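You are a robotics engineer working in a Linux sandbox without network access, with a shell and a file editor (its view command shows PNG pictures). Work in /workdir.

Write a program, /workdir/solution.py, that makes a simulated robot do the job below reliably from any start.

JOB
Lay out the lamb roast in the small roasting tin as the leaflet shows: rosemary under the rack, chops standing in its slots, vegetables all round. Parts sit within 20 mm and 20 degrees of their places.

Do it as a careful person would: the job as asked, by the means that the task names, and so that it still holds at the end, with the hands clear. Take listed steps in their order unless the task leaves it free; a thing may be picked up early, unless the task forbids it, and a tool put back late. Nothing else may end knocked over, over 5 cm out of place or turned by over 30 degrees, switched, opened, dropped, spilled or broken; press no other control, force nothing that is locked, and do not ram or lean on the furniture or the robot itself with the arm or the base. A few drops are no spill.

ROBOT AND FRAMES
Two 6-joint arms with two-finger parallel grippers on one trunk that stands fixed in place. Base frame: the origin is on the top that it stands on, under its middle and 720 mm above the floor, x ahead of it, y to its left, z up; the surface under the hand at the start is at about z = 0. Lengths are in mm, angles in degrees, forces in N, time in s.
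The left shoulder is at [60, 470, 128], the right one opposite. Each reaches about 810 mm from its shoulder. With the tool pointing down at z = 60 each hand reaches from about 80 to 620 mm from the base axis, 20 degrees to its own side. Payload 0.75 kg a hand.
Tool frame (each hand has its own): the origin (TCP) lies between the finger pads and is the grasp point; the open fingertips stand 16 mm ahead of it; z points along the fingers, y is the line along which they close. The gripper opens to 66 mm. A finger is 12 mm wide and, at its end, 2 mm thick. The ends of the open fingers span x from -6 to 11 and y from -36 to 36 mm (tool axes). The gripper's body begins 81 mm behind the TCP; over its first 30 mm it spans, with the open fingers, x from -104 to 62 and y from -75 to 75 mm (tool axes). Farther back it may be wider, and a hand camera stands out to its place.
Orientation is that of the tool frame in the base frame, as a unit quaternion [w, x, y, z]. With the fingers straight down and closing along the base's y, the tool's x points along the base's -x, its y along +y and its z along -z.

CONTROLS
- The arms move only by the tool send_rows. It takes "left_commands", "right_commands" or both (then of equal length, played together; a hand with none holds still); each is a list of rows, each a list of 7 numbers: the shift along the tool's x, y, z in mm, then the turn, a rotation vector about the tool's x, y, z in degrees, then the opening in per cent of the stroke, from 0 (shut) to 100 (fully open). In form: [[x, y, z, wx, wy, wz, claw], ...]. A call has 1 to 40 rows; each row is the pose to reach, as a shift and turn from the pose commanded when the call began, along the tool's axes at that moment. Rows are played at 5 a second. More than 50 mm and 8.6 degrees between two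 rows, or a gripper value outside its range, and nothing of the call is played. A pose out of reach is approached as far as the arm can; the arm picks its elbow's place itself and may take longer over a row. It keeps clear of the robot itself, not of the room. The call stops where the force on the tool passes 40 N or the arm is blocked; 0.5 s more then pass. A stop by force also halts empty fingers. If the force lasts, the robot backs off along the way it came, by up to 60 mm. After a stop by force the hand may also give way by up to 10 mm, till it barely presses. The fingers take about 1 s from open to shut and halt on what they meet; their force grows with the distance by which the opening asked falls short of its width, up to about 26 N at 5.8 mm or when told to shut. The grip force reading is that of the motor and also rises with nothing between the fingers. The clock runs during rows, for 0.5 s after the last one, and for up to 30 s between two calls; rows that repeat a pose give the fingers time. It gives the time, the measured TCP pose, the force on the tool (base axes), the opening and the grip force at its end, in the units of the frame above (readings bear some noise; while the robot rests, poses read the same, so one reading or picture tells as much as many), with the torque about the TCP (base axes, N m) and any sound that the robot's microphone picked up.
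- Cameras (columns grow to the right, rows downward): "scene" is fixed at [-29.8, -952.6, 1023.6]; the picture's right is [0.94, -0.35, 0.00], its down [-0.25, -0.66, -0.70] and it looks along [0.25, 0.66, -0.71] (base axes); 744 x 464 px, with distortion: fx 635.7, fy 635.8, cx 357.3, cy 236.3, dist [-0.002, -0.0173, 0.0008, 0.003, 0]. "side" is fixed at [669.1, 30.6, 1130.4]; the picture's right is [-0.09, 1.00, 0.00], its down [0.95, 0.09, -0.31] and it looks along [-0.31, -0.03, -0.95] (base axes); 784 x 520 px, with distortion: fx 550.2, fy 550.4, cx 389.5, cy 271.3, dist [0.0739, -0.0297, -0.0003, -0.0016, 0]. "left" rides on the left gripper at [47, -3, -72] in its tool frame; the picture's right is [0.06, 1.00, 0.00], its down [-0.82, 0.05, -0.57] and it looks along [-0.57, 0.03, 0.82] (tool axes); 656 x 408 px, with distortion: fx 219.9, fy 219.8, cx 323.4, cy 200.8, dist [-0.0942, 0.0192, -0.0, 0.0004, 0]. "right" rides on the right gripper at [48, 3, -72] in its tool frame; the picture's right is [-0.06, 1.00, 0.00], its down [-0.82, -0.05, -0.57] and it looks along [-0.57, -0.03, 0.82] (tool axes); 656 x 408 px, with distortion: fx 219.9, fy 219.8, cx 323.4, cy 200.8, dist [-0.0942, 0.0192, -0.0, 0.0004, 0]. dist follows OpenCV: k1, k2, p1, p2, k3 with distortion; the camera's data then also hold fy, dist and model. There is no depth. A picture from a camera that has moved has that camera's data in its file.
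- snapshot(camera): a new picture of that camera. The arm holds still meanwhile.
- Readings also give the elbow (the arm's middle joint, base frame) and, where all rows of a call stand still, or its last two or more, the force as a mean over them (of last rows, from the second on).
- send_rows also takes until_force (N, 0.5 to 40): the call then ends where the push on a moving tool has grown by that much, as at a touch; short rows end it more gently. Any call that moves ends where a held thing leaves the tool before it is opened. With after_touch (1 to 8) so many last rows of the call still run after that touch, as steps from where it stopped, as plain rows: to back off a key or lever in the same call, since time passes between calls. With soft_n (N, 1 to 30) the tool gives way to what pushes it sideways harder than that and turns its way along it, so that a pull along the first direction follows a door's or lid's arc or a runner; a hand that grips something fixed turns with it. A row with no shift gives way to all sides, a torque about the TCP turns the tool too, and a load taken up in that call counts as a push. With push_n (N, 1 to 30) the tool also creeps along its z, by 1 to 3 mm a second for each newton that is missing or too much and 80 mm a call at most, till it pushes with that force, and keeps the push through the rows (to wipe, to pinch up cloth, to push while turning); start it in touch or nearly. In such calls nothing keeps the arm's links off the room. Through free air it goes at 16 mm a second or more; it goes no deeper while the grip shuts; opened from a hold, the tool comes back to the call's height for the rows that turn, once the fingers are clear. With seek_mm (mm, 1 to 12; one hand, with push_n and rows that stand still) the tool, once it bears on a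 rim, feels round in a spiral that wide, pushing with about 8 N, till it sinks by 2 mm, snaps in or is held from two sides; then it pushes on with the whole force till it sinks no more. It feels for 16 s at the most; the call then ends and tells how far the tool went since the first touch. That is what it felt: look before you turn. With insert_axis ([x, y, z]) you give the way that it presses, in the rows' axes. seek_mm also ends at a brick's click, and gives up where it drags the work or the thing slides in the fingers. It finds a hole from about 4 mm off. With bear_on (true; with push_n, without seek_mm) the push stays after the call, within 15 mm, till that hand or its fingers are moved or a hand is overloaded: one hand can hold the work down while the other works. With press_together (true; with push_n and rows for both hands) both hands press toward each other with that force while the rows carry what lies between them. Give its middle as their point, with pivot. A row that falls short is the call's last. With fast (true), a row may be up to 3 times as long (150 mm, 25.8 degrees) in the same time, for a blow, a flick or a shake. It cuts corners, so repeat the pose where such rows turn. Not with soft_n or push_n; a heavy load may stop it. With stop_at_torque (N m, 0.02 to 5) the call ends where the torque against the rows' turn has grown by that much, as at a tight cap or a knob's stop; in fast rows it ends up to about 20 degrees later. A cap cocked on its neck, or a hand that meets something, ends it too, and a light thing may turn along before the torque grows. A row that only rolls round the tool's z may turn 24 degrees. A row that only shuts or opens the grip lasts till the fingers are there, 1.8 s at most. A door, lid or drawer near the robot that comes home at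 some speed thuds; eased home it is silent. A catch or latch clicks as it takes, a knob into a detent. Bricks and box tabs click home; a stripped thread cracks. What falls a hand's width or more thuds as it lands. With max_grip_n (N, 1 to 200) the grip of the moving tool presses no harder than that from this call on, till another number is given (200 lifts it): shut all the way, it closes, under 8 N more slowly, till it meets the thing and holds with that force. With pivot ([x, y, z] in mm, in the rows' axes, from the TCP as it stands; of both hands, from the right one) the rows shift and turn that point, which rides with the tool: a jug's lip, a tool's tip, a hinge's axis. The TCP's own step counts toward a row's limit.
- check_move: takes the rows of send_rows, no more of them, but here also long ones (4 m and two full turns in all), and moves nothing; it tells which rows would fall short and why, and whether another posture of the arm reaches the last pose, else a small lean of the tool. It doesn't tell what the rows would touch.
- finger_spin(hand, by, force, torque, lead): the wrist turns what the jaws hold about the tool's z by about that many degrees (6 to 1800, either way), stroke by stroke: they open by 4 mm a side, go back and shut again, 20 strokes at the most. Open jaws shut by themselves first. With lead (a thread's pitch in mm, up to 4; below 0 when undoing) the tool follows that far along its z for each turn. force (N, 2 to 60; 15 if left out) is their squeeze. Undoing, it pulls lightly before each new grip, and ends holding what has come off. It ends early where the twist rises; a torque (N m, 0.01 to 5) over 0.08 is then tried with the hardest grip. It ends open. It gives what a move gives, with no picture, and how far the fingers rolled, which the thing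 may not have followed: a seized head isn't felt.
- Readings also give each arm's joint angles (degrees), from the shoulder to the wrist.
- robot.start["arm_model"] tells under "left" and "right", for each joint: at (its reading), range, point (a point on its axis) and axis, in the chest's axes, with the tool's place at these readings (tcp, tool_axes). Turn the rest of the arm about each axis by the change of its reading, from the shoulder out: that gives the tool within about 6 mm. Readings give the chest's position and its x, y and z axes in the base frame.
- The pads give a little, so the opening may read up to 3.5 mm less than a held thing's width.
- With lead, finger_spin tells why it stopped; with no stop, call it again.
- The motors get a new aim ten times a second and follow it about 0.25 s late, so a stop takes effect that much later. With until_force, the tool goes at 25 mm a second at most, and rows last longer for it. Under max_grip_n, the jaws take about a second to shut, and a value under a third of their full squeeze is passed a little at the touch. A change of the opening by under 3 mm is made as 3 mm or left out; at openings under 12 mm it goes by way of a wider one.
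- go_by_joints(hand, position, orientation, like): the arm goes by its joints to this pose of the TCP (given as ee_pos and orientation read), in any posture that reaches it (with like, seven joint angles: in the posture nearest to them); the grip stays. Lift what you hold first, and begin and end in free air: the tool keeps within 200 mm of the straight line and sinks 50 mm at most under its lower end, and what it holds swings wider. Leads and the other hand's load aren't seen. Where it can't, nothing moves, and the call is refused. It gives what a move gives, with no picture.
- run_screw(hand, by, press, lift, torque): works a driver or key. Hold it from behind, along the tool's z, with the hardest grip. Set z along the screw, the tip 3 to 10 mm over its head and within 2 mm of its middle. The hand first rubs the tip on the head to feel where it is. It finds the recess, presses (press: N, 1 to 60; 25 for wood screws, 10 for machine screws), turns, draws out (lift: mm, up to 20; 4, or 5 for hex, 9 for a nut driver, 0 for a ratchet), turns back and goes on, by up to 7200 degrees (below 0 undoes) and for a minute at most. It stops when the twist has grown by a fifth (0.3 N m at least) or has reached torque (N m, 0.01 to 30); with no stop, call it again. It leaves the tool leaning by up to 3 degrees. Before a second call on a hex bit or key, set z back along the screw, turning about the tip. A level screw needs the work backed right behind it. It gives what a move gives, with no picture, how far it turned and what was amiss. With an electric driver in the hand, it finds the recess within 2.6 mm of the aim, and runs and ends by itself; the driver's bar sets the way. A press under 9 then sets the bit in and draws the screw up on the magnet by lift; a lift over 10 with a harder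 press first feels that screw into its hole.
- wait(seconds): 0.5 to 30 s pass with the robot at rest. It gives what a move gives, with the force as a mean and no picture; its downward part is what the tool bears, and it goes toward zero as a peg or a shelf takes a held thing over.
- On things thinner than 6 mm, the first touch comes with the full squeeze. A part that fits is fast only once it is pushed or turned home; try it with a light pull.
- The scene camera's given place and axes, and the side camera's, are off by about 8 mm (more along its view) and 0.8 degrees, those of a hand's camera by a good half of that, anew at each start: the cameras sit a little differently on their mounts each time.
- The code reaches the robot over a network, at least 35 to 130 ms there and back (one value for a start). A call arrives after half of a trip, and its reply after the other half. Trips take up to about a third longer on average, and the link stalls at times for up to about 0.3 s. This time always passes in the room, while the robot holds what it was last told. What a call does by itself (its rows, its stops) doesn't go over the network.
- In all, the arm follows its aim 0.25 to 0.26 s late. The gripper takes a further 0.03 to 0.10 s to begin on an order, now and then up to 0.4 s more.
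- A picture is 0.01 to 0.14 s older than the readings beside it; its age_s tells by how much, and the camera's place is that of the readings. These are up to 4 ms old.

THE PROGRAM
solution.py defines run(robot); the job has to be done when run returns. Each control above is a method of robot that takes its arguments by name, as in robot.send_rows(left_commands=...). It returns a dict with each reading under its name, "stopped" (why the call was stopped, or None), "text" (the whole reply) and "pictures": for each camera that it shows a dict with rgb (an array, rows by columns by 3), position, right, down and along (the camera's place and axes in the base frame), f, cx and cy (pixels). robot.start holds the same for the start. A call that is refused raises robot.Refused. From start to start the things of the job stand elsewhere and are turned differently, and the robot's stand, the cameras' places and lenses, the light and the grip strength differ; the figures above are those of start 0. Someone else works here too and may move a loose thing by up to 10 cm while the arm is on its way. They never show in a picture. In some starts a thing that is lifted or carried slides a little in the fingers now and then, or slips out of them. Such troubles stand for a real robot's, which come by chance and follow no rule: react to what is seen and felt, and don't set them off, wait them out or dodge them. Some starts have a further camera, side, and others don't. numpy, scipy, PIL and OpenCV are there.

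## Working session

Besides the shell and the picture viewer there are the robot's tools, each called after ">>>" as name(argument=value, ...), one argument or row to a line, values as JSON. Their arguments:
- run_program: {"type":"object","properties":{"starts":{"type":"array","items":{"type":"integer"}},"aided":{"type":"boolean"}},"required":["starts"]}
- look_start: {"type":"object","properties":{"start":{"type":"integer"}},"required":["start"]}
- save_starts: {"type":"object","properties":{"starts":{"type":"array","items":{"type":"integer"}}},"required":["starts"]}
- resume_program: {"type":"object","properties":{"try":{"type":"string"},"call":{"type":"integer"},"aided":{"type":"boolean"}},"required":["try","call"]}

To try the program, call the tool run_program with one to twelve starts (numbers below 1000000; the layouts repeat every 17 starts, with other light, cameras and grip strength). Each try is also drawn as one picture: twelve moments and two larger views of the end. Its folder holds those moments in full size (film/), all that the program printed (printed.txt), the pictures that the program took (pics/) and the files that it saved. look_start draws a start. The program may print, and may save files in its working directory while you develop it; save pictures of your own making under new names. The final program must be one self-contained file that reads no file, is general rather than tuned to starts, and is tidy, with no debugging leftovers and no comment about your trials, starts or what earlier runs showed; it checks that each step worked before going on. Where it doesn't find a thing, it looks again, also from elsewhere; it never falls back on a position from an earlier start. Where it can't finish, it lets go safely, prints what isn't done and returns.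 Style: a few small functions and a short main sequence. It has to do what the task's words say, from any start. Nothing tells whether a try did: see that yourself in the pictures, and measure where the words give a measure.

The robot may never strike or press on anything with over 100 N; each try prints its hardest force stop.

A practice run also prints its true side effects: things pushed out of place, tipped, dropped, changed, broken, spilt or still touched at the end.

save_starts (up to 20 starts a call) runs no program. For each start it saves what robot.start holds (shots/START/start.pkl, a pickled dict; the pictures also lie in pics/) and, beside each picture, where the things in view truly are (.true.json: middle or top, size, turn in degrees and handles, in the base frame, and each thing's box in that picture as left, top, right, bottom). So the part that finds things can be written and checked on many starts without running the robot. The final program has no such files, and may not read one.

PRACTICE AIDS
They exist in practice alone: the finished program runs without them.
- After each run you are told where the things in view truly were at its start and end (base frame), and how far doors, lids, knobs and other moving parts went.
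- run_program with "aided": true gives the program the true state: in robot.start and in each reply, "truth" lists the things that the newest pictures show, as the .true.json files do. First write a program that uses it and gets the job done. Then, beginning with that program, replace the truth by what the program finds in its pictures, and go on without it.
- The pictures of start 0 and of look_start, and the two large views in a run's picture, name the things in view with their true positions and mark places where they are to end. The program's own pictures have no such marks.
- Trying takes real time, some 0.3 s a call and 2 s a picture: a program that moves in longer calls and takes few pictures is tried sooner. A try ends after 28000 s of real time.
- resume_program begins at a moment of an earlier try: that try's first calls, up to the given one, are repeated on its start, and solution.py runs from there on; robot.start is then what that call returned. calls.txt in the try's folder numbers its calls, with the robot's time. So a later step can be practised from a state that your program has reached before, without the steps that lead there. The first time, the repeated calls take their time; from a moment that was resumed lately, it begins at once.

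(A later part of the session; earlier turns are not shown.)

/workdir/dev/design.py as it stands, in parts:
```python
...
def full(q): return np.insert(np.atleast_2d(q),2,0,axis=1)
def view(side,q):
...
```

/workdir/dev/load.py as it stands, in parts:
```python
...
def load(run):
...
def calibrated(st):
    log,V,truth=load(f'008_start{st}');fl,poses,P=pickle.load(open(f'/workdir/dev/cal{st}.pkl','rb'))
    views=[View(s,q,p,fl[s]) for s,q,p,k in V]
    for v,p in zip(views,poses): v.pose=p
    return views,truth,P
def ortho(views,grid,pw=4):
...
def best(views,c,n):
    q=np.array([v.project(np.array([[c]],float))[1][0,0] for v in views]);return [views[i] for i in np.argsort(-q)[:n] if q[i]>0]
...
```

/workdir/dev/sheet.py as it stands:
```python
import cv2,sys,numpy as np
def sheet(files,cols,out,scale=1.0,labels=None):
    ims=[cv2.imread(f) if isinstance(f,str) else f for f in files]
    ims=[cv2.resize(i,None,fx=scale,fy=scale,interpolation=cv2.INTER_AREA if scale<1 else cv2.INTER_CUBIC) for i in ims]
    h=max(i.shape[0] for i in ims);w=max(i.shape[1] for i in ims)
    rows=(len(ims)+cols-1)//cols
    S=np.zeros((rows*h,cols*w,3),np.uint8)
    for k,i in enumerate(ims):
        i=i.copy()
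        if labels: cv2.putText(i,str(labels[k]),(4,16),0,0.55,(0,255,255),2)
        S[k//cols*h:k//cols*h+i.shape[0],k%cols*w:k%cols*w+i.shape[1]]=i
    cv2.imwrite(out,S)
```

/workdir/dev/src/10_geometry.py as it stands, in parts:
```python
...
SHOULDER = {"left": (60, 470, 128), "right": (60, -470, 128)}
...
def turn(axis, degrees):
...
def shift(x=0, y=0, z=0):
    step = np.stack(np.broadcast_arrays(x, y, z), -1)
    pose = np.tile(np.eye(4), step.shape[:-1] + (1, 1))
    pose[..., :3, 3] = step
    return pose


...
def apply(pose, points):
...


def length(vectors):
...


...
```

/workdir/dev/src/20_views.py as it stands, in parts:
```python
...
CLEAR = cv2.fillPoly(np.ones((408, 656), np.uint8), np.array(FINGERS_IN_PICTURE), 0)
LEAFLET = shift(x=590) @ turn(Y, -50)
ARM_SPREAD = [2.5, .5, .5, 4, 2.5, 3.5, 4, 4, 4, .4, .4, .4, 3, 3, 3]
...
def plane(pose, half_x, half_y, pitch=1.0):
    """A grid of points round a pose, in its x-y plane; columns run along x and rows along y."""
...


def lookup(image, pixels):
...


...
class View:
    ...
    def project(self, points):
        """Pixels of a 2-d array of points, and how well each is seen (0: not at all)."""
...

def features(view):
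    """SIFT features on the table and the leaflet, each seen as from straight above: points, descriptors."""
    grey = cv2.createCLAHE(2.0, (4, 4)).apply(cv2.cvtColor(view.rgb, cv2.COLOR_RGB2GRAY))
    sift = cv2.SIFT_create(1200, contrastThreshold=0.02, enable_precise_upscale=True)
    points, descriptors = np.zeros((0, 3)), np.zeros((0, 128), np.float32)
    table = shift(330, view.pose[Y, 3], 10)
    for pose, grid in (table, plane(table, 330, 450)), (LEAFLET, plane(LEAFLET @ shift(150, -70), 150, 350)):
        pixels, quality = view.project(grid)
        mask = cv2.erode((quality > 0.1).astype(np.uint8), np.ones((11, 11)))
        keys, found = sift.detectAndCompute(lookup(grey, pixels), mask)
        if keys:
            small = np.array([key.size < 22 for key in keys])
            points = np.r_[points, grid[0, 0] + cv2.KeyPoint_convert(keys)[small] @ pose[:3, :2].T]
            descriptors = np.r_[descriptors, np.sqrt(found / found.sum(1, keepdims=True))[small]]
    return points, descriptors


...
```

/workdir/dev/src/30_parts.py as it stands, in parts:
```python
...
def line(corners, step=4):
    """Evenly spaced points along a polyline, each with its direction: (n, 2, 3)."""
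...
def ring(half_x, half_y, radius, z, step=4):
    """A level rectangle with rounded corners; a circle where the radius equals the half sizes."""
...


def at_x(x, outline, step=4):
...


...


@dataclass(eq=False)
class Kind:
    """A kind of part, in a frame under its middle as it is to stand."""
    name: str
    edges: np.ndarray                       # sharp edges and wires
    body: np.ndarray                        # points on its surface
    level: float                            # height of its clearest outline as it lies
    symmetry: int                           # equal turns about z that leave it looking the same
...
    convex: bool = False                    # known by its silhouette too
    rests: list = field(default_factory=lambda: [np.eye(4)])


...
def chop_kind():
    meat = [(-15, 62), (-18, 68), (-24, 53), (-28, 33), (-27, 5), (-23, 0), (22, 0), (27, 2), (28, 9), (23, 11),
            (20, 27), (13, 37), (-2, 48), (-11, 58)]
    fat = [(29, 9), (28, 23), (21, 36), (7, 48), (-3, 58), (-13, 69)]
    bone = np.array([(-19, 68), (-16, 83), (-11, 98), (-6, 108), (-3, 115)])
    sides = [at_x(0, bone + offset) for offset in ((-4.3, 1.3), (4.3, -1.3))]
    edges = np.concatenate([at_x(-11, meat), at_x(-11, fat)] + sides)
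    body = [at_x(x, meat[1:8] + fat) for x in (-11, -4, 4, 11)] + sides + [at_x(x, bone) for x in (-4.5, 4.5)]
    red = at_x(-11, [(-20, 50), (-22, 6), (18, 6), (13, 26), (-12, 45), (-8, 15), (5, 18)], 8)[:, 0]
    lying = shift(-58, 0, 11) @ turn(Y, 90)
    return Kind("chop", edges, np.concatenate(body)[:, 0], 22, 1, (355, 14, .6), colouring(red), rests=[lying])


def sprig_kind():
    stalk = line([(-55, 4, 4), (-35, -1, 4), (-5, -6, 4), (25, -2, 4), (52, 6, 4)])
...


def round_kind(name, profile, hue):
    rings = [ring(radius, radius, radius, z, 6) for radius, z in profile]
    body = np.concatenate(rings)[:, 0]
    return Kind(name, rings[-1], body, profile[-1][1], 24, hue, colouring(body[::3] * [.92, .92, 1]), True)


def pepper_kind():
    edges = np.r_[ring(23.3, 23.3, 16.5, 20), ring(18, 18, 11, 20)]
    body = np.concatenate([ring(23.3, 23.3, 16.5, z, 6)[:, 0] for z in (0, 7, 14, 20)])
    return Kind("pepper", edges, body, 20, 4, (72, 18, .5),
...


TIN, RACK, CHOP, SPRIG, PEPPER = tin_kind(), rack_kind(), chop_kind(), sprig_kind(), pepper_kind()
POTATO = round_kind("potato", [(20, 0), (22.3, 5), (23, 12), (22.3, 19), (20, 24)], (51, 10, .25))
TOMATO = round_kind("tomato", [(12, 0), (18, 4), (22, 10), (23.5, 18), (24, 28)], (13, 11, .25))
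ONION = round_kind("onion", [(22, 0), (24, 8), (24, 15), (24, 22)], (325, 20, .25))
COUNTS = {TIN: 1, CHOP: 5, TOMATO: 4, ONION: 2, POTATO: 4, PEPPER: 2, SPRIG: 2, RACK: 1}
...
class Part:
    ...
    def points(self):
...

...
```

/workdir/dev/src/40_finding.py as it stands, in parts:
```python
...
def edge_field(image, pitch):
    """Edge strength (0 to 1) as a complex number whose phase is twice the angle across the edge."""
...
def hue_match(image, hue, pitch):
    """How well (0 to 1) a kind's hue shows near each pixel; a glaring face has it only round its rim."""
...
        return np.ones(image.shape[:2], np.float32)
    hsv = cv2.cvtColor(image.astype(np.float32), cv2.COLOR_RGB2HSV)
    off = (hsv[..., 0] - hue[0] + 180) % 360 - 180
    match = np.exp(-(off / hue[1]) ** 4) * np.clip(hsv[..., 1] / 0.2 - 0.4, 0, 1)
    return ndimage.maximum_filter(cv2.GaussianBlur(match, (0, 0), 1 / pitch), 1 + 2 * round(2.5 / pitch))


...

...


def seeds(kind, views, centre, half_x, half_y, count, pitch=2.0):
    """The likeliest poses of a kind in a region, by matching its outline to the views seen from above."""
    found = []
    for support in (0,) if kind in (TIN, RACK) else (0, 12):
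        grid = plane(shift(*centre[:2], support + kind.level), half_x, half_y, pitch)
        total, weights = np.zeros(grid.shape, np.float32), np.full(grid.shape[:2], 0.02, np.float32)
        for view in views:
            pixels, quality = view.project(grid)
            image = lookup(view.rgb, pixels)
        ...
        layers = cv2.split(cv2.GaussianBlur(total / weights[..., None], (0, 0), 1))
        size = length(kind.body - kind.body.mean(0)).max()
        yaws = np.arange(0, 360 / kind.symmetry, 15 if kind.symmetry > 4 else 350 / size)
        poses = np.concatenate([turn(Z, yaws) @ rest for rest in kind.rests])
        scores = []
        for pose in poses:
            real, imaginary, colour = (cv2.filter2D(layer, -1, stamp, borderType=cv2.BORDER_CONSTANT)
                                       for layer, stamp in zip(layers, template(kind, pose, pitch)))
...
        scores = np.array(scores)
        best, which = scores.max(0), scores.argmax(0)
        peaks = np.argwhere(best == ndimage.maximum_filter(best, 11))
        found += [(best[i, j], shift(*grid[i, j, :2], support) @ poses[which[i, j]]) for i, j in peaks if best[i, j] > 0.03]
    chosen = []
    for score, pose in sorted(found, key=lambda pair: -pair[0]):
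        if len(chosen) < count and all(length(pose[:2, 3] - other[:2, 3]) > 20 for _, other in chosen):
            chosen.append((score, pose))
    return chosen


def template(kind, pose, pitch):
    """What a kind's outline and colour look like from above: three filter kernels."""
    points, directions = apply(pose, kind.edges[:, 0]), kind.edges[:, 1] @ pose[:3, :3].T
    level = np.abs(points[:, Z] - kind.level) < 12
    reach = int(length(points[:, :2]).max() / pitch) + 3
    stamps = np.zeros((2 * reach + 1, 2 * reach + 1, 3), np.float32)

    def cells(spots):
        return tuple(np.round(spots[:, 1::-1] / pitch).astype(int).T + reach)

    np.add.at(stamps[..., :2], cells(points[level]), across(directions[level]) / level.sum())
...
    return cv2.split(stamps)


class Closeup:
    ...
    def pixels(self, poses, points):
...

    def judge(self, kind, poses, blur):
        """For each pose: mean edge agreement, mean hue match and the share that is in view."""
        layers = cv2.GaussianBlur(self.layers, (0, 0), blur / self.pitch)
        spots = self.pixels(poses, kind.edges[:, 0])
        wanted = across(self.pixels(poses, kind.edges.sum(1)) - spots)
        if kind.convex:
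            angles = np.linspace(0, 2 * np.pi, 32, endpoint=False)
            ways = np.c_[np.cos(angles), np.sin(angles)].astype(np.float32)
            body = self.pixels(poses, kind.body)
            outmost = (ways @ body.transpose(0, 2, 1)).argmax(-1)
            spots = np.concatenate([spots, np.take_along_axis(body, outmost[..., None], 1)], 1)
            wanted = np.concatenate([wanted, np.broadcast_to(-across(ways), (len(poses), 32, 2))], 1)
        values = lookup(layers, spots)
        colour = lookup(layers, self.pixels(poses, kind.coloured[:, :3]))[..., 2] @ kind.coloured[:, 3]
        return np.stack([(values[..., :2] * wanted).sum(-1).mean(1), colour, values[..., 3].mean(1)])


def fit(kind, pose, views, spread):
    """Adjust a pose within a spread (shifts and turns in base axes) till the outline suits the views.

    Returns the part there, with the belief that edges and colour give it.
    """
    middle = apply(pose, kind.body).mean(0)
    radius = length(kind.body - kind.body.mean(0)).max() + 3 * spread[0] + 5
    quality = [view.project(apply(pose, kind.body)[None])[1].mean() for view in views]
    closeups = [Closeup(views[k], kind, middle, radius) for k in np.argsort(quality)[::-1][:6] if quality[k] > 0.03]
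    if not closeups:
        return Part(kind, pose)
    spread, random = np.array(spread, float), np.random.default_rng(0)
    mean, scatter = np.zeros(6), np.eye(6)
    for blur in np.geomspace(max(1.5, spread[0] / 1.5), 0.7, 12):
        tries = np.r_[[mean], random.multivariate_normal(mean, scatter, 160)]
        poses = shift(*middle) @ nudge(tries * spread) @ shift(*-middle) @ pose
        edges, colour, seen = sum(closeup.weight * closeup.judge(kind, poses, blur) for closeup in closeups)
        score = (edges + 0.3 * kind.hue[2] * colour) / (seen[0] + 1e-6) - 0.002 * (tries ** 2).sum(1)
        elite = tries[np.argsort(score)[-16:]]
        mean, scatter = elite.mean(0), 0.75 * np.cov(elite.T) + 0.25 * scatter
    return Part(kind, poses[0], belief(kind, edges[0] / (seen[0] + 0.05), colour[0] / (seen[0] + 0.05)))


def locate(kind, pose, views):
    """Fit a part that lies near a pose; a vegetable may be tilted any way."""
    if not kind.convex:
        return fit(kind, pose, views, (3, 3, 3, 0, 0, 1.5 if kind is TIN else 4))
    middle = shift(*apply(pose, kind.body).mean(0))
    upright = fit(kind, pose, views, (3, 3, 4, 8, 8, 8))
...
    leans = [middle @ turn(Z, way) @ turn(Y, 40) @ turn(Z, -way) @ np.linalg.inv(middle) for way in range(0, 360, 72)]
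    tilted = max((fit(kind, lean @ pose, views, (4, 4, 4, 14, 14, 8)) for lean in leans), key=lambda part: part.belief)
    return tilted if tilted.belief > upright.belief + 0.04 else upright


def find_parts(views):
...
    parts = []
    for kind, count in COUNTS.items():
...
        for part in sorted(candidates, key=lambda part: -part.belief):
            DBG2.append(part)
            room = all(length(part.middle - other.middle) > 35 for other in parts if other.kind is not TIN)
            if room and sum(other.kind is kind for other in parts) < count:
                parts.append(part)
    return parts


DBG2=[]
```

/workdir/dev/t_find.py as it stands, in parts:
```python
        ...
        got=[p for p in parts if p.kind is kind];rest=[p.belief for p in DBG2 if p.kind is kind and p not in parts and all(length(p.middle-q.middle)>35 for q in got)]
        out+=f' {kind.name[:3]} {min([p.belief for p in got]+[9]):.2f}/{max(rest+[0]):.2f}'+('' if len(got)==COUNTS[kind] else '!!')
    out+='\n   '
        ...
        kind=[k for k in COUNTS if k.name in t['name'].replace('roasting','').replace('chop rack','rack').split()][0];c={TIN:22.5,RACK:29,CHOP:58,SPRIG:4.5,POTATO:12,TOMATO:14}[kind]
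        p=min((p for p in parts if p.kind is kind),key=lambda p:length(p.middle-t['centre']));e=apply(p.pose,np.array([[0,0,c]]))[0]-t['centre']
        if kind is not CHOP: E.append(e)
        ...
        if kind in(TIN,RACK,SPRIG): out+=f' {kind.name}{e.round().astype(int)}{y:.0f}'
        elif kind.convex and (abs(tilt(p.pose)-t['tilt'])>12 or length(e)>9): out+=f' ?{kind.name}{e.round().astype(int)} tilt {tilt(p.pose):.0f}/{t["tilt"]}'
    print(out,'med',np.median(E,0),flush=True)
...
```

View /workdir/view/a.png

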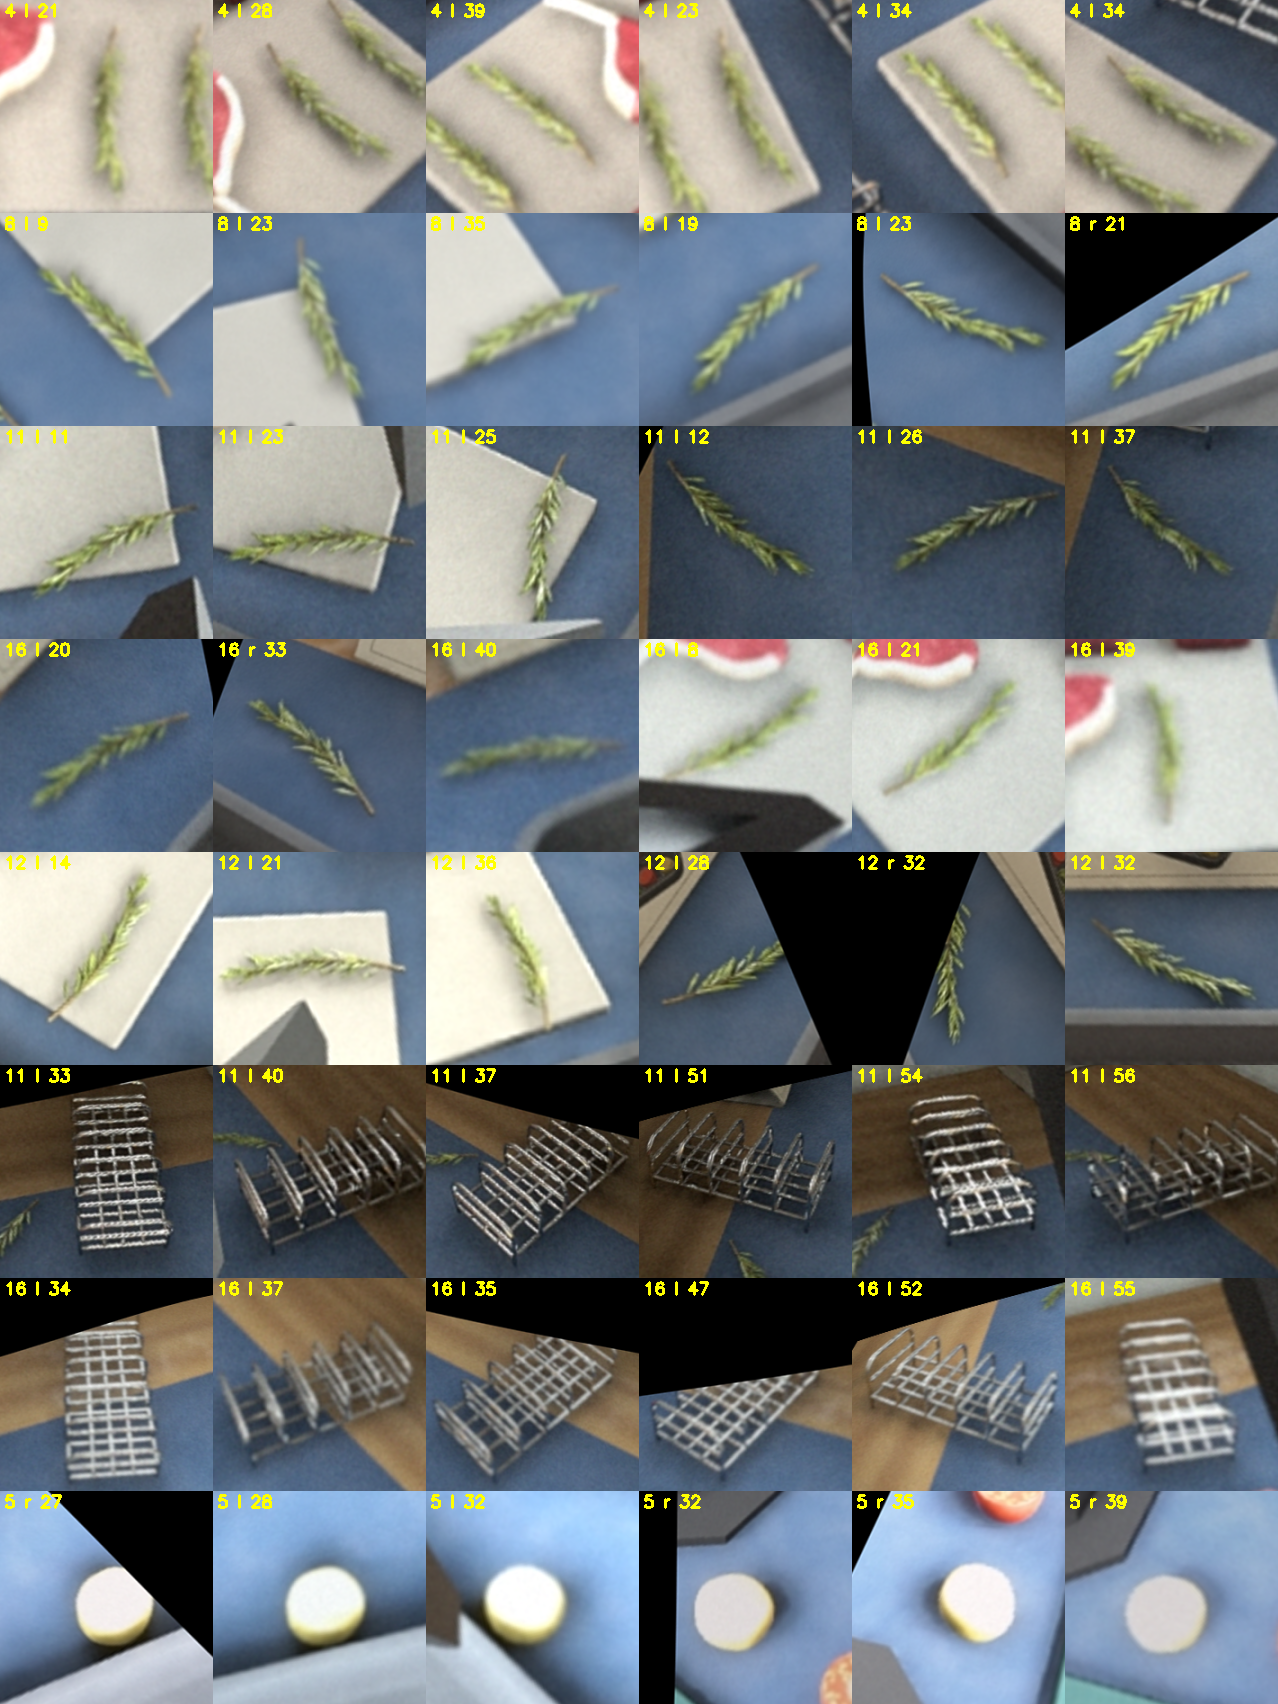

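```bash
cd /workdir/dev; python - <<'E'
s=open('src/30_parts.py').read()
s=s.replace("""    hue: tuple = None                       # its hue and by how much that may differ
    coloured: np.ndarray = field(default_factory=lambda: np.zeros((1, 3)))
""","""    hue: tuple = (0, 0, 1)                  # its hue, by how much that may differ, and the share that shows it
    coloured: np.ndarray = field(default_factory=lambda: np.array([[0, 0, 0, 1.0]]))    # see colouring()
""")
s=s.replace('''@dataclass(eq=False)
class Kind''','''def colouring(inside, outside=np.zeros((0, 3))):
    """Points with a weight each: positive where a part's hue belongs, negative where it does not."""
    return np.r_[np.c_[inside, np.full(len(inside), 1 / len(inside))],
                 np.c_[outside, np.full(len(outside), -1 / max(1, len(outside)))]]


@dataclass(eq=False)
class Kind''')
s=s.replace("(355, 14), red, rests","(355, 14, .6), colouring(red), rests")
i=s.index("def sprig_kind");j=s.index("def round_kind")
s=s[:i]+'''def sprig_kind():
    stalk = line([(-55, 4, 4), (-35, -1, 4), (-5, -6, 4), (25, -2, 4), (52, 6, 4)])
    stem, leafy = stalk[:4], stalk[5:]
    needles = [np.stack([leafy[:, 0] + [0, 5 * side, 1], leafy[:, 1] @ turn(Z, -15 * side)[:3, :3]], 1) for side in (-1, 1)]
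    green, body, round_it = (np.concatenate([leafy[:, 0] + [0, y, z] for y in (-width, width)])
                             for width, z in ((3.5, 1), (8, 4), (16, 0)))
    plain = np.concatenate([round_it] + [stem[:2, 0], [(60, 8, 4), (63, 9, 4)]] * 4)
    return Kind("sprig", np.concatenate([stem] * 3 + needles), np.r_[stalk[:, 0], body], 5, 1, (80, 30, 1),
                colouring(green, plain), rests=[np.eye(4), shift(z=9) @ turn(X, 180)])


'''+s[j:]
s=s.replace("24, hue, body[::3] * [.85, .85, 1], True)","24, hue, colouring(body[::3] * [.92, .92, 1]), True)")
s=s.replace("(76, 14), ring(20.5, 20.5, 14, 20, 6)[:, 0], True)","(72, 18, .5),\n                colouring(ring(20.5, 20.5, 14, 20, 6)[:, 0]), True)")
s=s.replace("(51, 10))","(51, 10, .25))").replace("(13, 11))","(13, 11, .25))").replace("(325, 20))","(325, 20, .25))")
open('src/30_parts.py','w').write(s)
s=open('src/40_finding.py').read()
s=s.replace("    if hue is None:\n","    if not hue[1]:\n")
s=s.replace("scores.append((real + imaginary) * np.tanh(colour / 0.3))","scores.append(belief(kind, real + imaginary, colour))")
s=s.replace("cells(apply(pose, kind.coloured)), 1 / len(kind.coloured))","cells(apply(pose, kind.coloured[:, :3])), kind.coloured[:, 3])")
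s=s.replace("lookup(layers, self.pixels(poses, kind.coloured))[..., 2].mean(1)","lookup(layers, self.pixels(poses, kind.coloured[:, :3]))[..., 2] @ kind.coloured[:, 3]")
s=s.replace("edges[0] / (seen[0] + 0.05) * np.tanh(colour[0] / (seen[0] + 0.05) / 0.2))","belief(kind, edges[0] / (seen[0] + 0.05), colour[0] / (seen[0] + 0.05)))")
s=s.replace("def seeds(",'''def belief(kind, edges, colour):
    return edges * np.clip(colour / kind.hue[2], 0, 1) ** 2


def seeds(''')
s=s.replace("score = (edges + 0.1 * colour)","score = (edges + 0.3 * kind.hue[2] * colour)")
s=s.replace("345, 760, count + 2)]","345, 760, max(count + 2, 6))]")
s=s.replace("""    leans = [middle""","""    if not 0.1 < upright.belief < 0.72:
        return upright
    leans = [middle""")
open('src/40_finding.py','w').write(s)
E
cat > t.py <<'E'
exec(open('load.py').read())
K={k.name:k for k in COUNTS}
F=np.zeros((408,656),'u1');F[215:260,20:180]=1;F[215:260,480:636]=1;F=1-CLEAR;F=cv2.erode(F,np.ones((25,25)))
for st in (0,1,2,4,5,8,11,13,14,16):
    views,truth,P=calibrated(st);parts=[Part(K[n],p,b) for n,p,b in pickle.load(open(f'parts{st}.pkl','rb'))];tin=parts[0]
    for side in SHOULDER:
        g=plane(tin.pose,140,100,10);c=np.concatenate([lookup(v.rgb,v.project(g)[0])[v.project(g)[1]>0] for v in views if v.side==side]).astype(float)
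        f=[]
        for v in views:
          if v.side==side: a=v.rgb[F>0].astype(float)+1;f.append(np.median(a/a.mean(1,keepdims=True),0))
        print(st,side[0],(100*np.median(c/c.mean(1,keepdims=True),0)).round(),(100*np.median(f,0)).round(),(100*np.std(f,0)).round(),end=' ')
    print()
E
python t.py;  python t_find.py 0 2 4 5 6 7 8 > c1.txt 2>&1 & python t_find.py 9 10 11 12 14 15 16 > c2.txt 2>&1; wait; cat c1.txt c2.txt | sed 's/ ?.* med.*//'
```

```text
0 l [107. 100.  93.] [112. 100.  88.] [1. 0. 1.] 0 r [101. 101.  99.] [105. 101.  94.] [1. 0. 1.] 
1 l [ 94. 100. 107.] [ 96. 101. 103.] [6. 0. 6.] 1 r [ 98.  99. 103.] [100. 100. 100.] [5. 0. 5.] 
2 l [ 94.  99. 108.] [ 99. 100. 101.] [2. 0. 2.] 2 r [ 98.  99. 103.] [102.  99.  99.] [2. 0. 2.] 
4 l [101.  99. 100.] [104.  99.  97.] [2. 0. 2.] 4 r [101.  99. 101.] [102.  99.  98.] [3. 0. 3.] 
5 l [ 93. 100. 107.] [ 96. 101. 104.] [2. 0. 2.] 5 r [ 96.  99. 105.] [ 99.  99. 102.] [4. 0. 4.] 
8 l [ 97. 100. 103.] [101. 100.  99.] [1. 0. 1.] 8 r [ 99. 100. 100.] [104. 101.  95.] [2. 0. 2.] 
11 l [ 98. 100. 102.] [101. 101.  98.] [3. 0. 3.] 11 r [102. 100.  98.] [103. 101.  97.] [5. 0. 5.] 
13 l [101. 100.  99.] [105. 100.  95.] [2. 0. 2.] 13 r [104.  99.  97.] [108. 100.  93.] [3. 0. 3.] 
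14 l [ 99. 100. 102.] [102. 100.  98.] [1. 0. 1.] 14 r [102.  99. 100.] [105.  99.  96.] [2. 0. 2.] 
16 l [ 95. 100. 105.] [ 98. 101. 101.] [2. 0. 2.] 16 r [ 98. 100. 103.] [101. 100.  99.] [3. 0. 3.] 
Traceback (most recent call last):
  File "/workdir/dev/t_find.py", line 4, in <module>
    views,truth,P=calibrated(st);t0=time.time();DBG2.clear();parts=find_parts(views);out=f'{st} t{time.time()-t0:.0f}';E=[]
                                                                   ~~~~~~~~~~^^^^^^^
  File "/workdir/dev/src/40_finding.py", line 157, in find_parts
    candidates = [locate(kind, pose, views) for _, pose in seeds(kind, views, (345, -70), 345, 760, max(count + 2, 6))]
                                                           ~~~~~^^^^^^^^^^^^^^^^^^^^^^^^^^^^^^^^^^^^^^^^^^^^^^^^^^^^^^
  File "/workdir/dev/src/40_finding.py", line 51, in seeds
    for layer, stamp in zip(layers, template(kind, pose, pitch)))
                                    ~~~~~~~~^^^^^^^^^^^^^^^^^^^
  File "/workdir/dev/src/40_finding.py", line 75, in template
    np.add.at(stamps[..., 2], cells(apply(pose, kind.coloured[:, :3])), kind.coloured[:, 3])
    ~~~~~~~~~^^^^^^^^^^^^^^^^^^^^^^^^^^^^^^^^^^^^^^^^^^^^^^^^^^^^^^^^^^^^^^^^^^^^^^^^^^^^^^^
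IndexError: index 59 is out of bounds for axis 1 with size 59
Traceback (most recent call last):
  File "/workdir/dev/t_find.py", line 4, in <module>
    views,truth,P=calibrated(st);t0=time.time();DBG2.clear();parts=find_parts(views);out=f'{st} t{time.time()-t0:.0f}';E=[]
                                                                   ~~~~~~~~~~^^^^^^^
  File "/workdir/dev/src/40_finding.py", line 157, in find_parts
    candidates = [locate(kind, pose, views) for _, pose in seeds(kind, views, (345, -70), 345, 760, max(count + 2, 6))]
                                                           ~~~~~^^^^^^^^^^^^^^^^^^^^^^^^^^^^^^^^^^^^^^^^^^^^^^^^^^^^^^
  File "/workdir/dev/src/40_finding.py", line 51, in seeds
    for layer, stamp in zip(layers, template(kind, pose, pitch)))
                                    ~~~~~~~~^^^^^^^^^^^^^^^^^^^
  File "/workdir/dev/src/40_finding.py", line 75, in template
    np.add.at(stamps[..., 2], cells(apply(pose, kind.coloured[:, :3])), kind.coloured[:, 3])
    ~~~~~~~~~^^^^^^^^^^^^^^^^^^^^^^^^^^^^^^^^^^^^^^^^^^^^^^^^^^^^^^^^^^^^^^^^^^^^^^^^^^^^^^^
IndexError: index 59 is out of bounds for axis 1 with size 59
```

```bash
cd /workdir/dev; python - <<'E'
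s=open('src/40_finding.py').read()
s=s.replace("reach = int(length(points[:, :2]).max() / pitch) + 3","reach = int((length(points[:, :2]).max() + 15) / pitch)")
open('src/40_finding.py','w').write(s)
s=open('src/20_views.py').read()
s=s.replace("def features(view):",'''def white_balance(views):
    """Gains that take a camera's colour cast away, judged by the grey fingers in its pictures."""
    fingers = np.concatenate([view.rgb[CLEAR == 0][::20] + 1.0 for view in views])
    gains = FINGER_COLOUR / np.median(fingers / fingers.mean(1, keepdims=True), 0)
    return gains / gains.max()


def features(view):''').replace("LEAFLET = ","FINGER_COLOUR = np.array([1.03, 1, 0.97])\nLEAFLET = ")
open('src/20_views.py','w').write(s)
s=open('load.py').read()
s=s.replace("    return views,truth,P","""    for side in SHOULDER:
        own=[v for v in views if v.side==side];g=white_balance(own)
        for v in own: v.rgb=(v.rgb*g).astype('u1')
    return views,truth,P""")
open('load.py','w').write(s)
E
python t_find.py 0 2 4 5 6 7 8 > c1.txt 2>&1 & python t_find.py 9 10 11 12 14 15 16 > c2.txt 2>&1; wait; cat c1.txt c2.txt | sed 's/ ?.* med.*//'
```

```text
0 t56 tin 0.54/0.30 cho 0.54/0.26 tom 0.74/0.38 oni 0.65/0.26 pot 0.64/0.25 pep 0.62/0.34 spr 0.27/0.00 rac 0.28/0.19
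    tin[1 2 3]1 sprig[1 8 1]-1 sprig[1 4 4]3 rack[-1  9 -2]1
2 t53 tin 0.60/0.38 cho 0.59/0.24 tom 0.67/0.42 oni 0.79/0.10 pot 0.68/0.56 pep 0.73/0.28 spr 0.25/0.06 rac 0.26/0.20
    tin[ 5  0 -3]1 sprig[-2  3  4]1 sprig[6 6 0]-1 rack[-2  3  1]0
4 t57 tin 0.65/0.34 cho 0.52/0.22 tom 0.60/0.41 oni 0.70/0.06 pot 0.58/0.30 pep 0.67/0.38 spr 0.23/0.05 rac 0.26/0.08
    tin[2 1 0]0 sprig[ 3 -2  1]-1 sprig[ 2 -2  2]-0 rack[ 4  0 -2]1 med [2.6 1.4 0.5]
5 t54 tin 0.66/0.32 cho 0.46/0.19 tom 0.75/0.39 oni 0.71/0.21 pot 0.51/0.51 pep 0.11/0.61 spr 0.24/0.00 rac 0.24/0.01
    tin[7 4 0]1 sprig[ 6 -1  0]-1 sprig[5 7 0]-0 rack[1 9 1]0
6 t55 tin 0.71/0.41 cho 0.52/0.00 tom 0.77/0.35 oni 0.74/0.09 pot 0.59/0.51 pep 0.64/0.20 spr 0.18/0.05 rac 0.30/0.06
    tin[8 2 1]0 sprig[9 2 2]-1 sprig[6 0 1]1 rack[ 8  4 -2]0
7 t59 tin 0.66/0.32 cho 0.52/0.25 tom 0.72/0.44 oni 0.79/0.11 pot 0.64/0.55 pep 0.62/0.43 spr 0.26/0.00 rac 0.24/0.20
    tin[-2  0  0]-0 sprig[-1 -4  0]-2 sprig[-3  1  3]-1 rack[ 1 -3 -5]1 med [-1.5 -0.3  0.6]
8 t56 tin 0.66/0.31 cho 0.57/0.24 tom 0.76/0.42 oni 0.76/0.16 pot 0.62/0.47 pep 0.72/0.45 spr 0.32/0.03 rac 0.31/0.20
    tin[ 5 -1 -4]0 sprig[ 4 -2 -3]-2 sprig[ 5 -4 -1]-1 rack[ 3 -2 -5]-0
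9 t58 tin 0.53/0.28 cho 0.56/0.24 tom 0.67/0.39 oni 0.75/0.18 pot 0.63/0.24 pep 0.71/0.41 spr 0.33/0.04 rac 0.29/0.22
    tin[ 4  1 -1]1 sprig[2 6 0]1 sprig[ 0  0 -1]-1 rack[ 0  5 -3]0
10 t53 tin 0.67/0.35 cho 0.55/0.22 tom 0.76/0.37 oni 0.69/0.09 pot 0.65/0.53 pep 0.69/0.20 spr 0.27/0.00 rac 0.30/0.06
    tin[-2  2 -2]0 sprig[-3  3  1]-2 sprig[-3  0 -3]-1 rack[-4  3 -6]0 med [-1.5  1.5 -1.1]
11 t55 tin 0.61/0.28 cho 0.52/0.00 tom 0.67/0.36 oni 0.70/0.11 pot 0.64/0.48 pep 0.68/0.28 spr 0.23/0.05 rac -0.01/0.10
    tin[-1 -4  1]-2 sprig[ 3 -8  1]-2 sprig[ 8 -8  3]-3 rack[-190 -416    1]-89
12 t55 tin 0.62/0.38 cho 0.56/0.00 tom 0.74/0.37 oni 0.66/0.11 pot 0.63/0.52 pep 0.61/0.29 spr 0.11/0.05 rac 0.28/0.21
    tin[-2  1  1]1 sprig[-9 25 -1]-172 sprig[0 3 0]-1 rack[-6  7  0]1 med [0.9 2.8 1.5]
14 t58 tin 0.61/0.34 cho 0.53/0.22 tom 0.68/0.36 oni 0.72/0.21 pot 0.26/0.25 pep 0.13/0.67 spr 0.25/0.03 rac 0.34/0.20
    tin[-3 -1 -4]1 sprig[-1  0 -3]0 sprig[-3  1 -1]2 rack[-5  0 -4]-0
15 t57 tin 0.65/0.29 cho 0.55/0.00 tom 0.67/0.42 oni 0.74/0.12 pot 0.62/0.56 pep 0.71/0.31 spr 0.21/0.00 rac 0.27/0.17
    tin[ 0  2 -2]0 sprig[-4  5  0]2 sprig[-2  0  0]-1 rack[-3  5 -3]1
16 t55 tin 0.67/0.26 cho 0.54/0.00 tom 0.77/0.41 oni 0.73/0.12 pot 0.63/0.54 pep 0.67/0.33 spr 0.26/0.00 rac 0.11/0.04
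    tin[-4  1 -2]0 sprig[-4  3 -1]-1 sprig[-6  4 -4]-2 rack[-364 -100   -6]-80 med [-2.8  0.6 -1. ]
```

```bash
cd /workdir/dev; cat > t.py <<'E'
exec(open('load.py').read())
E0=RACK.edges;rails=E0[abs(E0[:,1,0])>.9];low=E0[(abs(E0[:,1,1])>.9)&(E0[:,0,2]<25)]
for st in sys.argv[1:]:
    views,truth,P=calibrated(st);t=[t for t in truth if 'rack' in t['name']][0]['centre'];out=st
    for name,ed,lv,pitch in (('all',E0,22,2),('rails2',np.r_[rails,rails,low],22,2),('all20',E0,19,2),('p1.4',E0,21,1.4)):
        RACK.edges=ed;RACK.level=lv;S=seeds(RACK,views,(345,150),345,460,8,pitch);d=[length(p[:2,3]-t[:2]) for s,p in S]
        out+=f' | {name} '+' '.join(f'{s:.2f}@{x:.0f}' for (s,p),x in list(zip(S,d))[:1]+[((s,p),x) for (s,p),x in zip(S,d) if x<45][:1]+[((s,p),x) for (s,p),x in zip(S,d) if x>60][:1])
    print(out,flush=True)
E
python t.py 11 16 5 7 > c1.txt & python t.py 4 2 10 15 > c2.txt; wait; cat c1.txt c2.txt
```

```text
11 | all 0.09@579 0.09@579 | rails2 0.17@507 0.17@507 | all20 0.09@12 0.09@12 0.09@358 | p1.4 0.12@11 0.12@11 0.09@372
16 | all 0.10@365 0.10@365 | rails2 0.18@642 0.18@642 | all20 0.11@367 0.10@6 0.11@367 | p1.4 0.11@8 0.11@8 0.11@366
5 | all 0.12@9 0.12@9 0.10@595 | rails2 0.19@595 0.19@595 | all20 0.12@9 0.12@9 0.10@596 | p1.4 0.15@9 0.15@9 0.11@284
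7 | all 0.13@4 0.13@4 0.09@269 | rails2 0.18@276 0.18@276 | all20 0.15@3 0.15@3 0.09@355 | p1.4 0.17@3 0.17@3 0.10@269
4 | all 0.13@2 0.13@2 0.11@302 | rails2 0.18@270 0.16@2 0.18@270 | all20 0.14@2 0.14@2 0.11@304 | p1.4 0.16@3 0.16@3 0.12@303
2 | all 0.16@3 0.16@3 0.12@65 | rails2 0.17@325 0.17@3 0.17@325 | all20 0.16@3 0.16@3 0.12@63 | p1.4 0.21@2 0.21@2 0.15@64
10 | all 0.12@4 0.12@4 0.11@353 | rails2 0.18@374 0.18@374 | all20 0.13@9 0.13@9 0.11@356 | p1.4 0.15@5 0.15@5 0.12@354
15 | all 0.18@8 0.18@8 0.10@67 | rails2 0.22@7 0.22@7 0.17@573 | all20 0.18@8 0.18@8 0.10@358 | p1.4 0.22@7 0.22@7 0.11@67
```

```bash
cd /workdir/dev; python - <<'E'
s=open('src/30_parts.py').read()
i=s.index("@dataclass(eq=False)\nclass Kind");j=s.index("@dataclass(eq=False)\nclass Part")
s=s[:i]+'''@dataclass(eq=False)
class Kind:
    """A kind of part, in a frame under its middle as it is to stand."""
    name: str
    count: int
    edges: np.ndarray                   # sharp edges and wires, as from line()
    body: np.ndarray                    # points on its surface
    coloured: np.ndarray                # as from colouring()
    hue: tuple                          # its hue and by how much that may differ; None for bare metal
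    share: float                        # how much of it shows that hue at the least
    least: float                        # the least belief that counts as having found it
    level: float                        # height of its clearest outline as it lies
    symmetry: int                       # equal turns about z that leave it looking the same
    convex: bool = False                # known by its silhouette too
    rests: list = field(default_factory=lambda: [np.eye(4)])        # how it may lie on a flat top
    lookalikes: list = field(default_factory=list)                  # other poses that it is taken for


def tin_kind():
    edges = np.r_[ring(177, 137, 35, 44, 10), ring(167.7, 127.7, 26, 45, 10)]
    walls = [ring(160 + k, 120 + k, 18 + k, z) for k, z in ((0, 4), (2, 14), (4, 24), (6, 34), (8, 44), (17, 44))]
    return Kind("tin", 1, edges, np.concatenate(walls)[:, 0], colouring(edges[:, 0]), None, 0.1, 0.45, 45, 2)


def rack_kind():
    arch = [(-38, 22), (-38, 50), (-32, 56), (32, 56), (38, 50), (38, 22)]
    wires = [at_x(x, wire, 6) for x in np.linspace(-77.5, 77.5, 6)
             for wire in (arch, [(-38, 39), (38, 39)], [(-38, 20), (38, 20)])]
    wires = np.concatenate(wires + [line([(-77.5, y, 22), (77.5, y, 22)], 6) for y in (-38, -17, 0, 17, 38)])
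    return Kind("rack", 1, wires, wires[:, 0], colouring(wires[::3, 0]), None, 0.5, 0.21, 21, 2,
                lookalikes=[shift(x, y) for x, y in ((31, 0), (-31, 0), (15, 0), (-15, 0), (0, 19), (0, -19))])


def chop_kind():
    meat = [(-15, 62), (-18, 68), (-24, 53), (-28, 33), (-27, 5), (-23, 0), (22, 0), (27, 2), (28, 9), (23, 11),
            (20, 27), (13, 37), (-2, 48), (-11, 58)]
    fat = [(29, 9), (28, 23), (21, 36), (7, 48), (-3, 58), (-13, 69)]
    bone = np.array([(-19, 68), (-16, 83), (-11, 98), (-6, 108), (-3, 115)])
    sides = [at_x(0, bone + offset) for offset in ((-4.3, 1.3), (4.3, -1.3))]
    edges = np.concatenate([at_x(-11, meat), at_x(-11, fat)] + sides)
    body = [at_x(x, meat[1:8] + fat) for x in (-11, -4, 4, 11)] + sides + [at_x(x, bone) for x in (-4.5, 4.5)]
    red = at_x(-11, [(-20, 50), (-22, 6), (18, 6), (13, 26), (-12, 45), (-8, 15), (5, 18)], 8)[:, 0]
    return Kind("chop", 5, edges, np.concatenate(body)[:, 0], colouring(red), (355, 14), 0.6, 0.36, 22, 1,
                rests=[shift(-58, 0, 11) @ turn(Y, 90)])


def sprig_kind():
    stalk = line([(-55, 4, 4), (-35, -1, 4), (-5, -6, 4), (25, -2, 4), (52, 6, 4)])
    stem, leafy = stalk[:4], stalk[5:]
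    needles = [np.stack([leafy[:, 0] + [0, 5 * side, 1], leafy[:, 1] @ turn(Z, -15 * side)[:3, :3]], 1)
               for side in (-1, 1)]
    green, body, round_it = (np.concatenate([leafy[:, 0] + [0, y, z] for y in (-width, width)])
                             for width, z in ((3.5, 1), (8, 4), (16, 0)))
    plain = np.concatenate([round_it] + [stem[:2, 0], [(60, 8, 4), (63, 9, 4)]] * 4)
    over, back = shift(0, -6, 9) @ turn(X, 180), shift(17, -6) @ turn(Z, 180)
    return Kind("sprig", 2, np.concatenate([stem] * 3 + needles), np.r_[stalk[:, 0], body], colouring(green, plain),
                (80, 30), 1, 0.1, 5, 1, lookalikes=[over, back, back @ over])


def vegetable_kind(name, count, hue, rings, inner=None):
    """A round piece from its rings, bottom to top; or a hollow one with an inner rim."""
    body, top = np.concatenate(rings)[:, 0], rings[-1]
    height = top[0, 0, Z]
    tilts = [shift(z=height / 2) @ turn(Z, way) @ turn(Y, 40) @ turn(Z, -way) @ shift(z=-height / 2)
             for way in range(0, 360, 72)]
    if inner is None:
        return Kind(name, count, top, body, colouring(body[::3] * [.92, .92, 1]), hue, 0.15, 0.48, height, 24, True,
                    lookalikes=tilts)
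    return Kind(name, count, np.r_[top, inner], body, colouring(top[:, 0] * [.88, .88, 1]), hue, 0.5, 0.5, height, 4,
                True, lookalikes=tilts)


def circles(*profile):
    return [ring(radius, radius, radius, z, 6) for radius, z in profile]


TIN, RACK, CHOP, SPRIG = tin_kind(), rack_kind(), chop_kind(), sprig_kind()
POTATO = vegetable_kind("potato", 4, (51, 10), circles((20, 0), (22.3, 5), (23, 12), (22.3, 19), (20, 24)))
TOMATO = vegetable_kind("tomato", 4, (13, 11), circles((12, 0), (18, 4), (22, 10), (23.5, 18), (24, 28)))
ONION = vegetable_kind("onion", 2, (325, 20), circles((22, 0), (24, 8), (24, 15), (24, 22)))
PEPPER = vegetable_kind("pepper", 2, (72, 18), [ring(23.3, 23.3, 16.5, z, 5) for z in (0, 7, 14, 20)],
                        ring(18, 18, 11, 20, 5))
KINDS = TIN, CHOP, PEPPER, TOMATO, ONION, POTATO, SPRIG, RACK


'''+s[j:]
open('src/30_parts.py','w').write(s)
s=open('src/40_finding.py').read()
s=s.replace("""    if not hue[1]:
        return np.ones(image.shape[:2], np.float32)""","""    if hue is None:
        return ndimage.maximum_filter(length(edge_field(image, pitch)), 1 + 2 * round(2.5 / pitch)) / 1.5""")
s=s.replace('''a glaring face has it only round its rim."""''','''for bare metal, how well any edge does."""''')
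s=s.replace("kind.hue[2]","kind.share")
i=s.index("def locate");
s=s[:i]+'''def locate(kind, pose, views):
    """Fit a part that lies near a pose, also in the poses that it may be taken for."""
    spread = (3, 3, 4, 10, 10, 8) if kind.convex else (3, 3, 3, 0, 0, 1.5 if kind is TIN else 4)
    part = fit(kind, pose, views, spread)
    if 0.4 < part.belief / kind.least < 1.5 or kind is SPRIG:
        others = [fit(kind, (pose if kind.convex else part.pose) @ change, views, spread) for change in kind.lookalikes]
        return max([part] + [other for other in others if other.belief > 1.06 * part.belief], key=lambda p: p.belief)
    return part


def find_parts(views):
    """All parts that the views show, at most as many of each kind as the job has."""
    parts = []

    def free(point):
        return all(length((point - other.middle)[:2]) > 35 for other in parts if other.kind is not TIN)

    for kind in KINDS:
        found = 0
        for pose in seeds(kind, views, (345, -70), 345, 760, kind.count + 5):
            if found < kind.count and free(Part(kind, pose).middle):
                part = locate(kind, pose, views)
                DBG2.append(part)
                if part.belief > kind.least and free(part.middle):
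                    parts.append(part)
                    found += 1
    return parts
DBG2=[]
'''
s=s.replace("""    for score, pose in sorted(found, key=lambda pair: -pair[0]):
        if len(chosen) < count and all(length(pose[:2, 3] - other[:2, 3]) > 20 for _, other in chosen):
            chosen.append((score, pose))""","""    for _, pose in sorted(found, key=lambda pair: -pair[0]):
        if len(chosen) < count and all(length(pose[:2, 3] - other[:2, 3]) > 25 for other in chosen):
            chosen.append(pose)""").replace("if best[i, j] > 0.03]","if best[i, j] > 0.02]")
open('src/40_finding.py','w').write(s)
s=open('t_find.py').read().replace("COUNTS[kind]","kind.count").replace("COUNTS","KINDS").replace("        p=min((p for p in parts if p.kind is kind),key=lambda p:length(p.middle-t['centre']))","        p=min((p for p in parts if p.kind is kind),key=lambda p:length(p.middle-t['centre']),default=parts[0])").replace("length(e)>9","length(e)>20")
open('t_find.py','w').write(s)
E
python t_find.py 0 2 4 5 6 7 8 1 > c1.txt 2>&1 & python t_find.py 9 10 11 12 14 15 16 3 13 > c2.txt 2>&1; wait; cat c1.txt c2.txt | sed 's/ med.*//'
```

```text
0 t47 tin 0.54/0.00 cho 0.54/0.00 pep 0.62/0.00 tom 0.74/0.00 oni 0.65/0.00 pot 0.64/0.00 spr 0.27/0.00 rac 0.30/0.00
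    tin[1 2 3]1 sprig[1 8 1]-1 sprig[1 4 4]3 rack[-1 10 -2]1
2 t43 tin 0.60/0.00 cho 0.59/0.00 pep 0.73/0.00 tom 0.67/0.00 oni 0.79/0.00 pot 0.68/0.00 spr 0.25/0.00 rac 0.26/0.00
    tin[ 5  0 -3]1 sprig[-2  3  4]1 sprig[6 6 0]-1 rack[-2  4  2]0
4 t46 tin 0.66/0.00 cho 0.52/0.00 pep 0.68/0.00 tom 0.61/0.00 oni 0.70/0.00 pot 0.58/0.00 spr 0.23/0.00 rac 0.26/0.00
    tin[2 1 1]0 sprig[ 3 -2  1]-1 sprig[ 2 -2  2]-0 rack[1 4 2]1
5 t47 tin 0.66/0.00 cho 0.46/0.00 pep 0.61/0.00 tom 0.50/0.00 oni 0.76/0.14!! pot 0.64/0.29 spr 0.24/0.00 rac 0.25/0.00
    tin[7 4 0]1 sprig[ 6 -1  0]-1 sprig[5 7 0]-0 rack[0 9 2]0 ?tomato[161 -70  11] tilt 4/0
6 t45 tin 0.71/0.00 cho 0.52/0.00 pep 0.65/0.00 tom 0.77/0.00 oni 0.74/0.00 pot 0.59/0.00 spr 0.18/0.00 rac 0.31/0.00
    tin[8 2 1]0 sprig[9 2 2]-1 sprig[6 0 1]1 rack[ 8  4 -2]0 ?potato[8 2 3] tilt 12/0
7 t53 tin 0.66/0.00 cho 0.52/0.00 pep 0.63/0.42 tom 0.72/0.00 oni 0.79/0.00 pot 0.64/0.00 spr 0.26/0.00 rac 0.27/0.00
    tin[-2  0  0]-0 sprig[-1 -4  0]-2 sprig[-3  1  3]-1 rack[-1 -1 -4]1
8 t46 tin 0.66/0.00 cho 0.57/0.00 pep 0.72/0.00 tom 0.76/0.00 oni 0.77/0.00 pot 0.62/0.00 spr 0.32/0.00 rac 0.32/0.00
    tin[ 5 -1 -4]0 sprig[ 4 -2 -3]-2 sprig[ 5 -4 -1]-1 rack[ 3 -2 -5]-0 ?potato[ 5  0 -1] tilt 13/0
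1 t49 tin 0.63/0.00 cho 0.51/0.00 pep 0.69/0.00 tom 0.68/0.00 oni 0.74/0.00 pot 0.62/0.00 spr 0.24/0.00 rac 0.31/0.00
    tin[-2 -1  1]-0 sprig[1 3 2]-1 sprig[-1 -1  0]-1 rack[-1 -2 -2]-0
9 t47 tin 0.53/0.00 cho 0.56/0.00 pep 0.71/0.00 tom 0.67/0.00 oni 0.75/0.00 pot 0.64/0.00 spr 0.33/0.00 rac 0.31/0.00
    tin[ 4  1 -1]1 sprig[2 6 0]1 sprig[ 0  0 -1]-1 rack[-1  4 -2]0 ?potato[7 2 1] tilt 12/0
10 t44 tin 0.67/0.00 cho 0.55/0.00 pep 0.69/0.00 tom 0.76/0.00 oni 0.69/0.00 pot 0.65/0.00 spr 0.27/0.00 rac 0.31/0.00
    tin[-2  2 -2]0 sprig[-3  3  1]-2 sprig[-3  0 -3]-1 rack[-4  4 -5]1
11 t45 tin 0.61/0.00 cho 0.52/0.00 pep 0.68/0.00 tom 0.67/0.00 oni 0.70/0.00 pot 0.64/0.00 spr 0.23/0.00 rac 0.24/0.00
    tin[-1 -4  1]-2 sprig[ 3 -8  1]-2 sprig[ 8 -8  3]-3 rack[ 10 -11  -4]-2
12 t45 tin 0.62/0.00 cho 0.56/0.00 pep 0.61/0.00 tom 0.74/0.00 oni 0.63/0.00 pot 0.63/0.00 spr 0.19/0.00 rac 0.29/0.00
    tin[-2  1  2]1 sprig[-5  9  0]3 sprig[0 3 0]-1 rack[-4  6 -1]1
14 t44 tin 0.61/0.00 cho 0.53/0.00 pep 0.68/0.00 tom 0.68/0.00 oni 0.72/0.00 pot 0.65/0.00 spr 0.25/0.00 rac 0.34/0.00
    tin[-3 -1 -4]1 sprig[-1  0 -3]0 sprig[-3  1 -1]2 rack[-5  0 -4]0
15 t50 tin 0.65/0.00 cho 0.55/0.00 pep 0.71/0.00 tom 0.67/0.00 oni 0.74/0.00 pot 0.62/0.00 spr 0.21/0.00 rac 0.27/0.00
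    tin[ 0  2 -2]0 sprig[-4  5  0]2 sprig[-2  0  0]-1 rack[-3  6 -4]1 ?potato[ 4  2 -1] tilt 13/0
16 t50 tin 0.67/0.00 cho 0.54/0.00 pep 0.68/0.00 tom 0.77/0.00 oni 0.73/0.00 pot 0.63/0.00 spr 0.26/0.00 rac 0.24/0.00
    tin[-4  1 -2]0 sprig[-4  3 -1]-1 sprig[-6  4 -4]-2 rack[-6  3 -4]0
3 t48 tin 0.62/0.00 cho 0.58/0.00 pep 0.74/0.00 tom 0.70/0.00 oni 0.80/0.00 pot 0.62/0.00 spr 0.31/0.00 rac 0.30/0.00
    tin[ 2  0 -2]1 sprig[ 2 -1 -2]-1 sprig[ 0 -1 -2]-2 rack[ 1  3 -5]1
13 t49 tin 0.55/0.00 cho 0.56/0.00 pep 0.71/0.00 tom 0.69/0.00 oni 0.70/0.00 pot 0.69/0.30!! spr 0.30/0.00 rac 0.28/0.00
    tin[ 5  5 -1]1 sprig[1 2 1]-0 sprig[ 2  4 -1]-0 rack[-2  8 -3]0 ?potato[236  66   1] tilt 10/0 ?potato[185 -11   1] tilt 10/0
```

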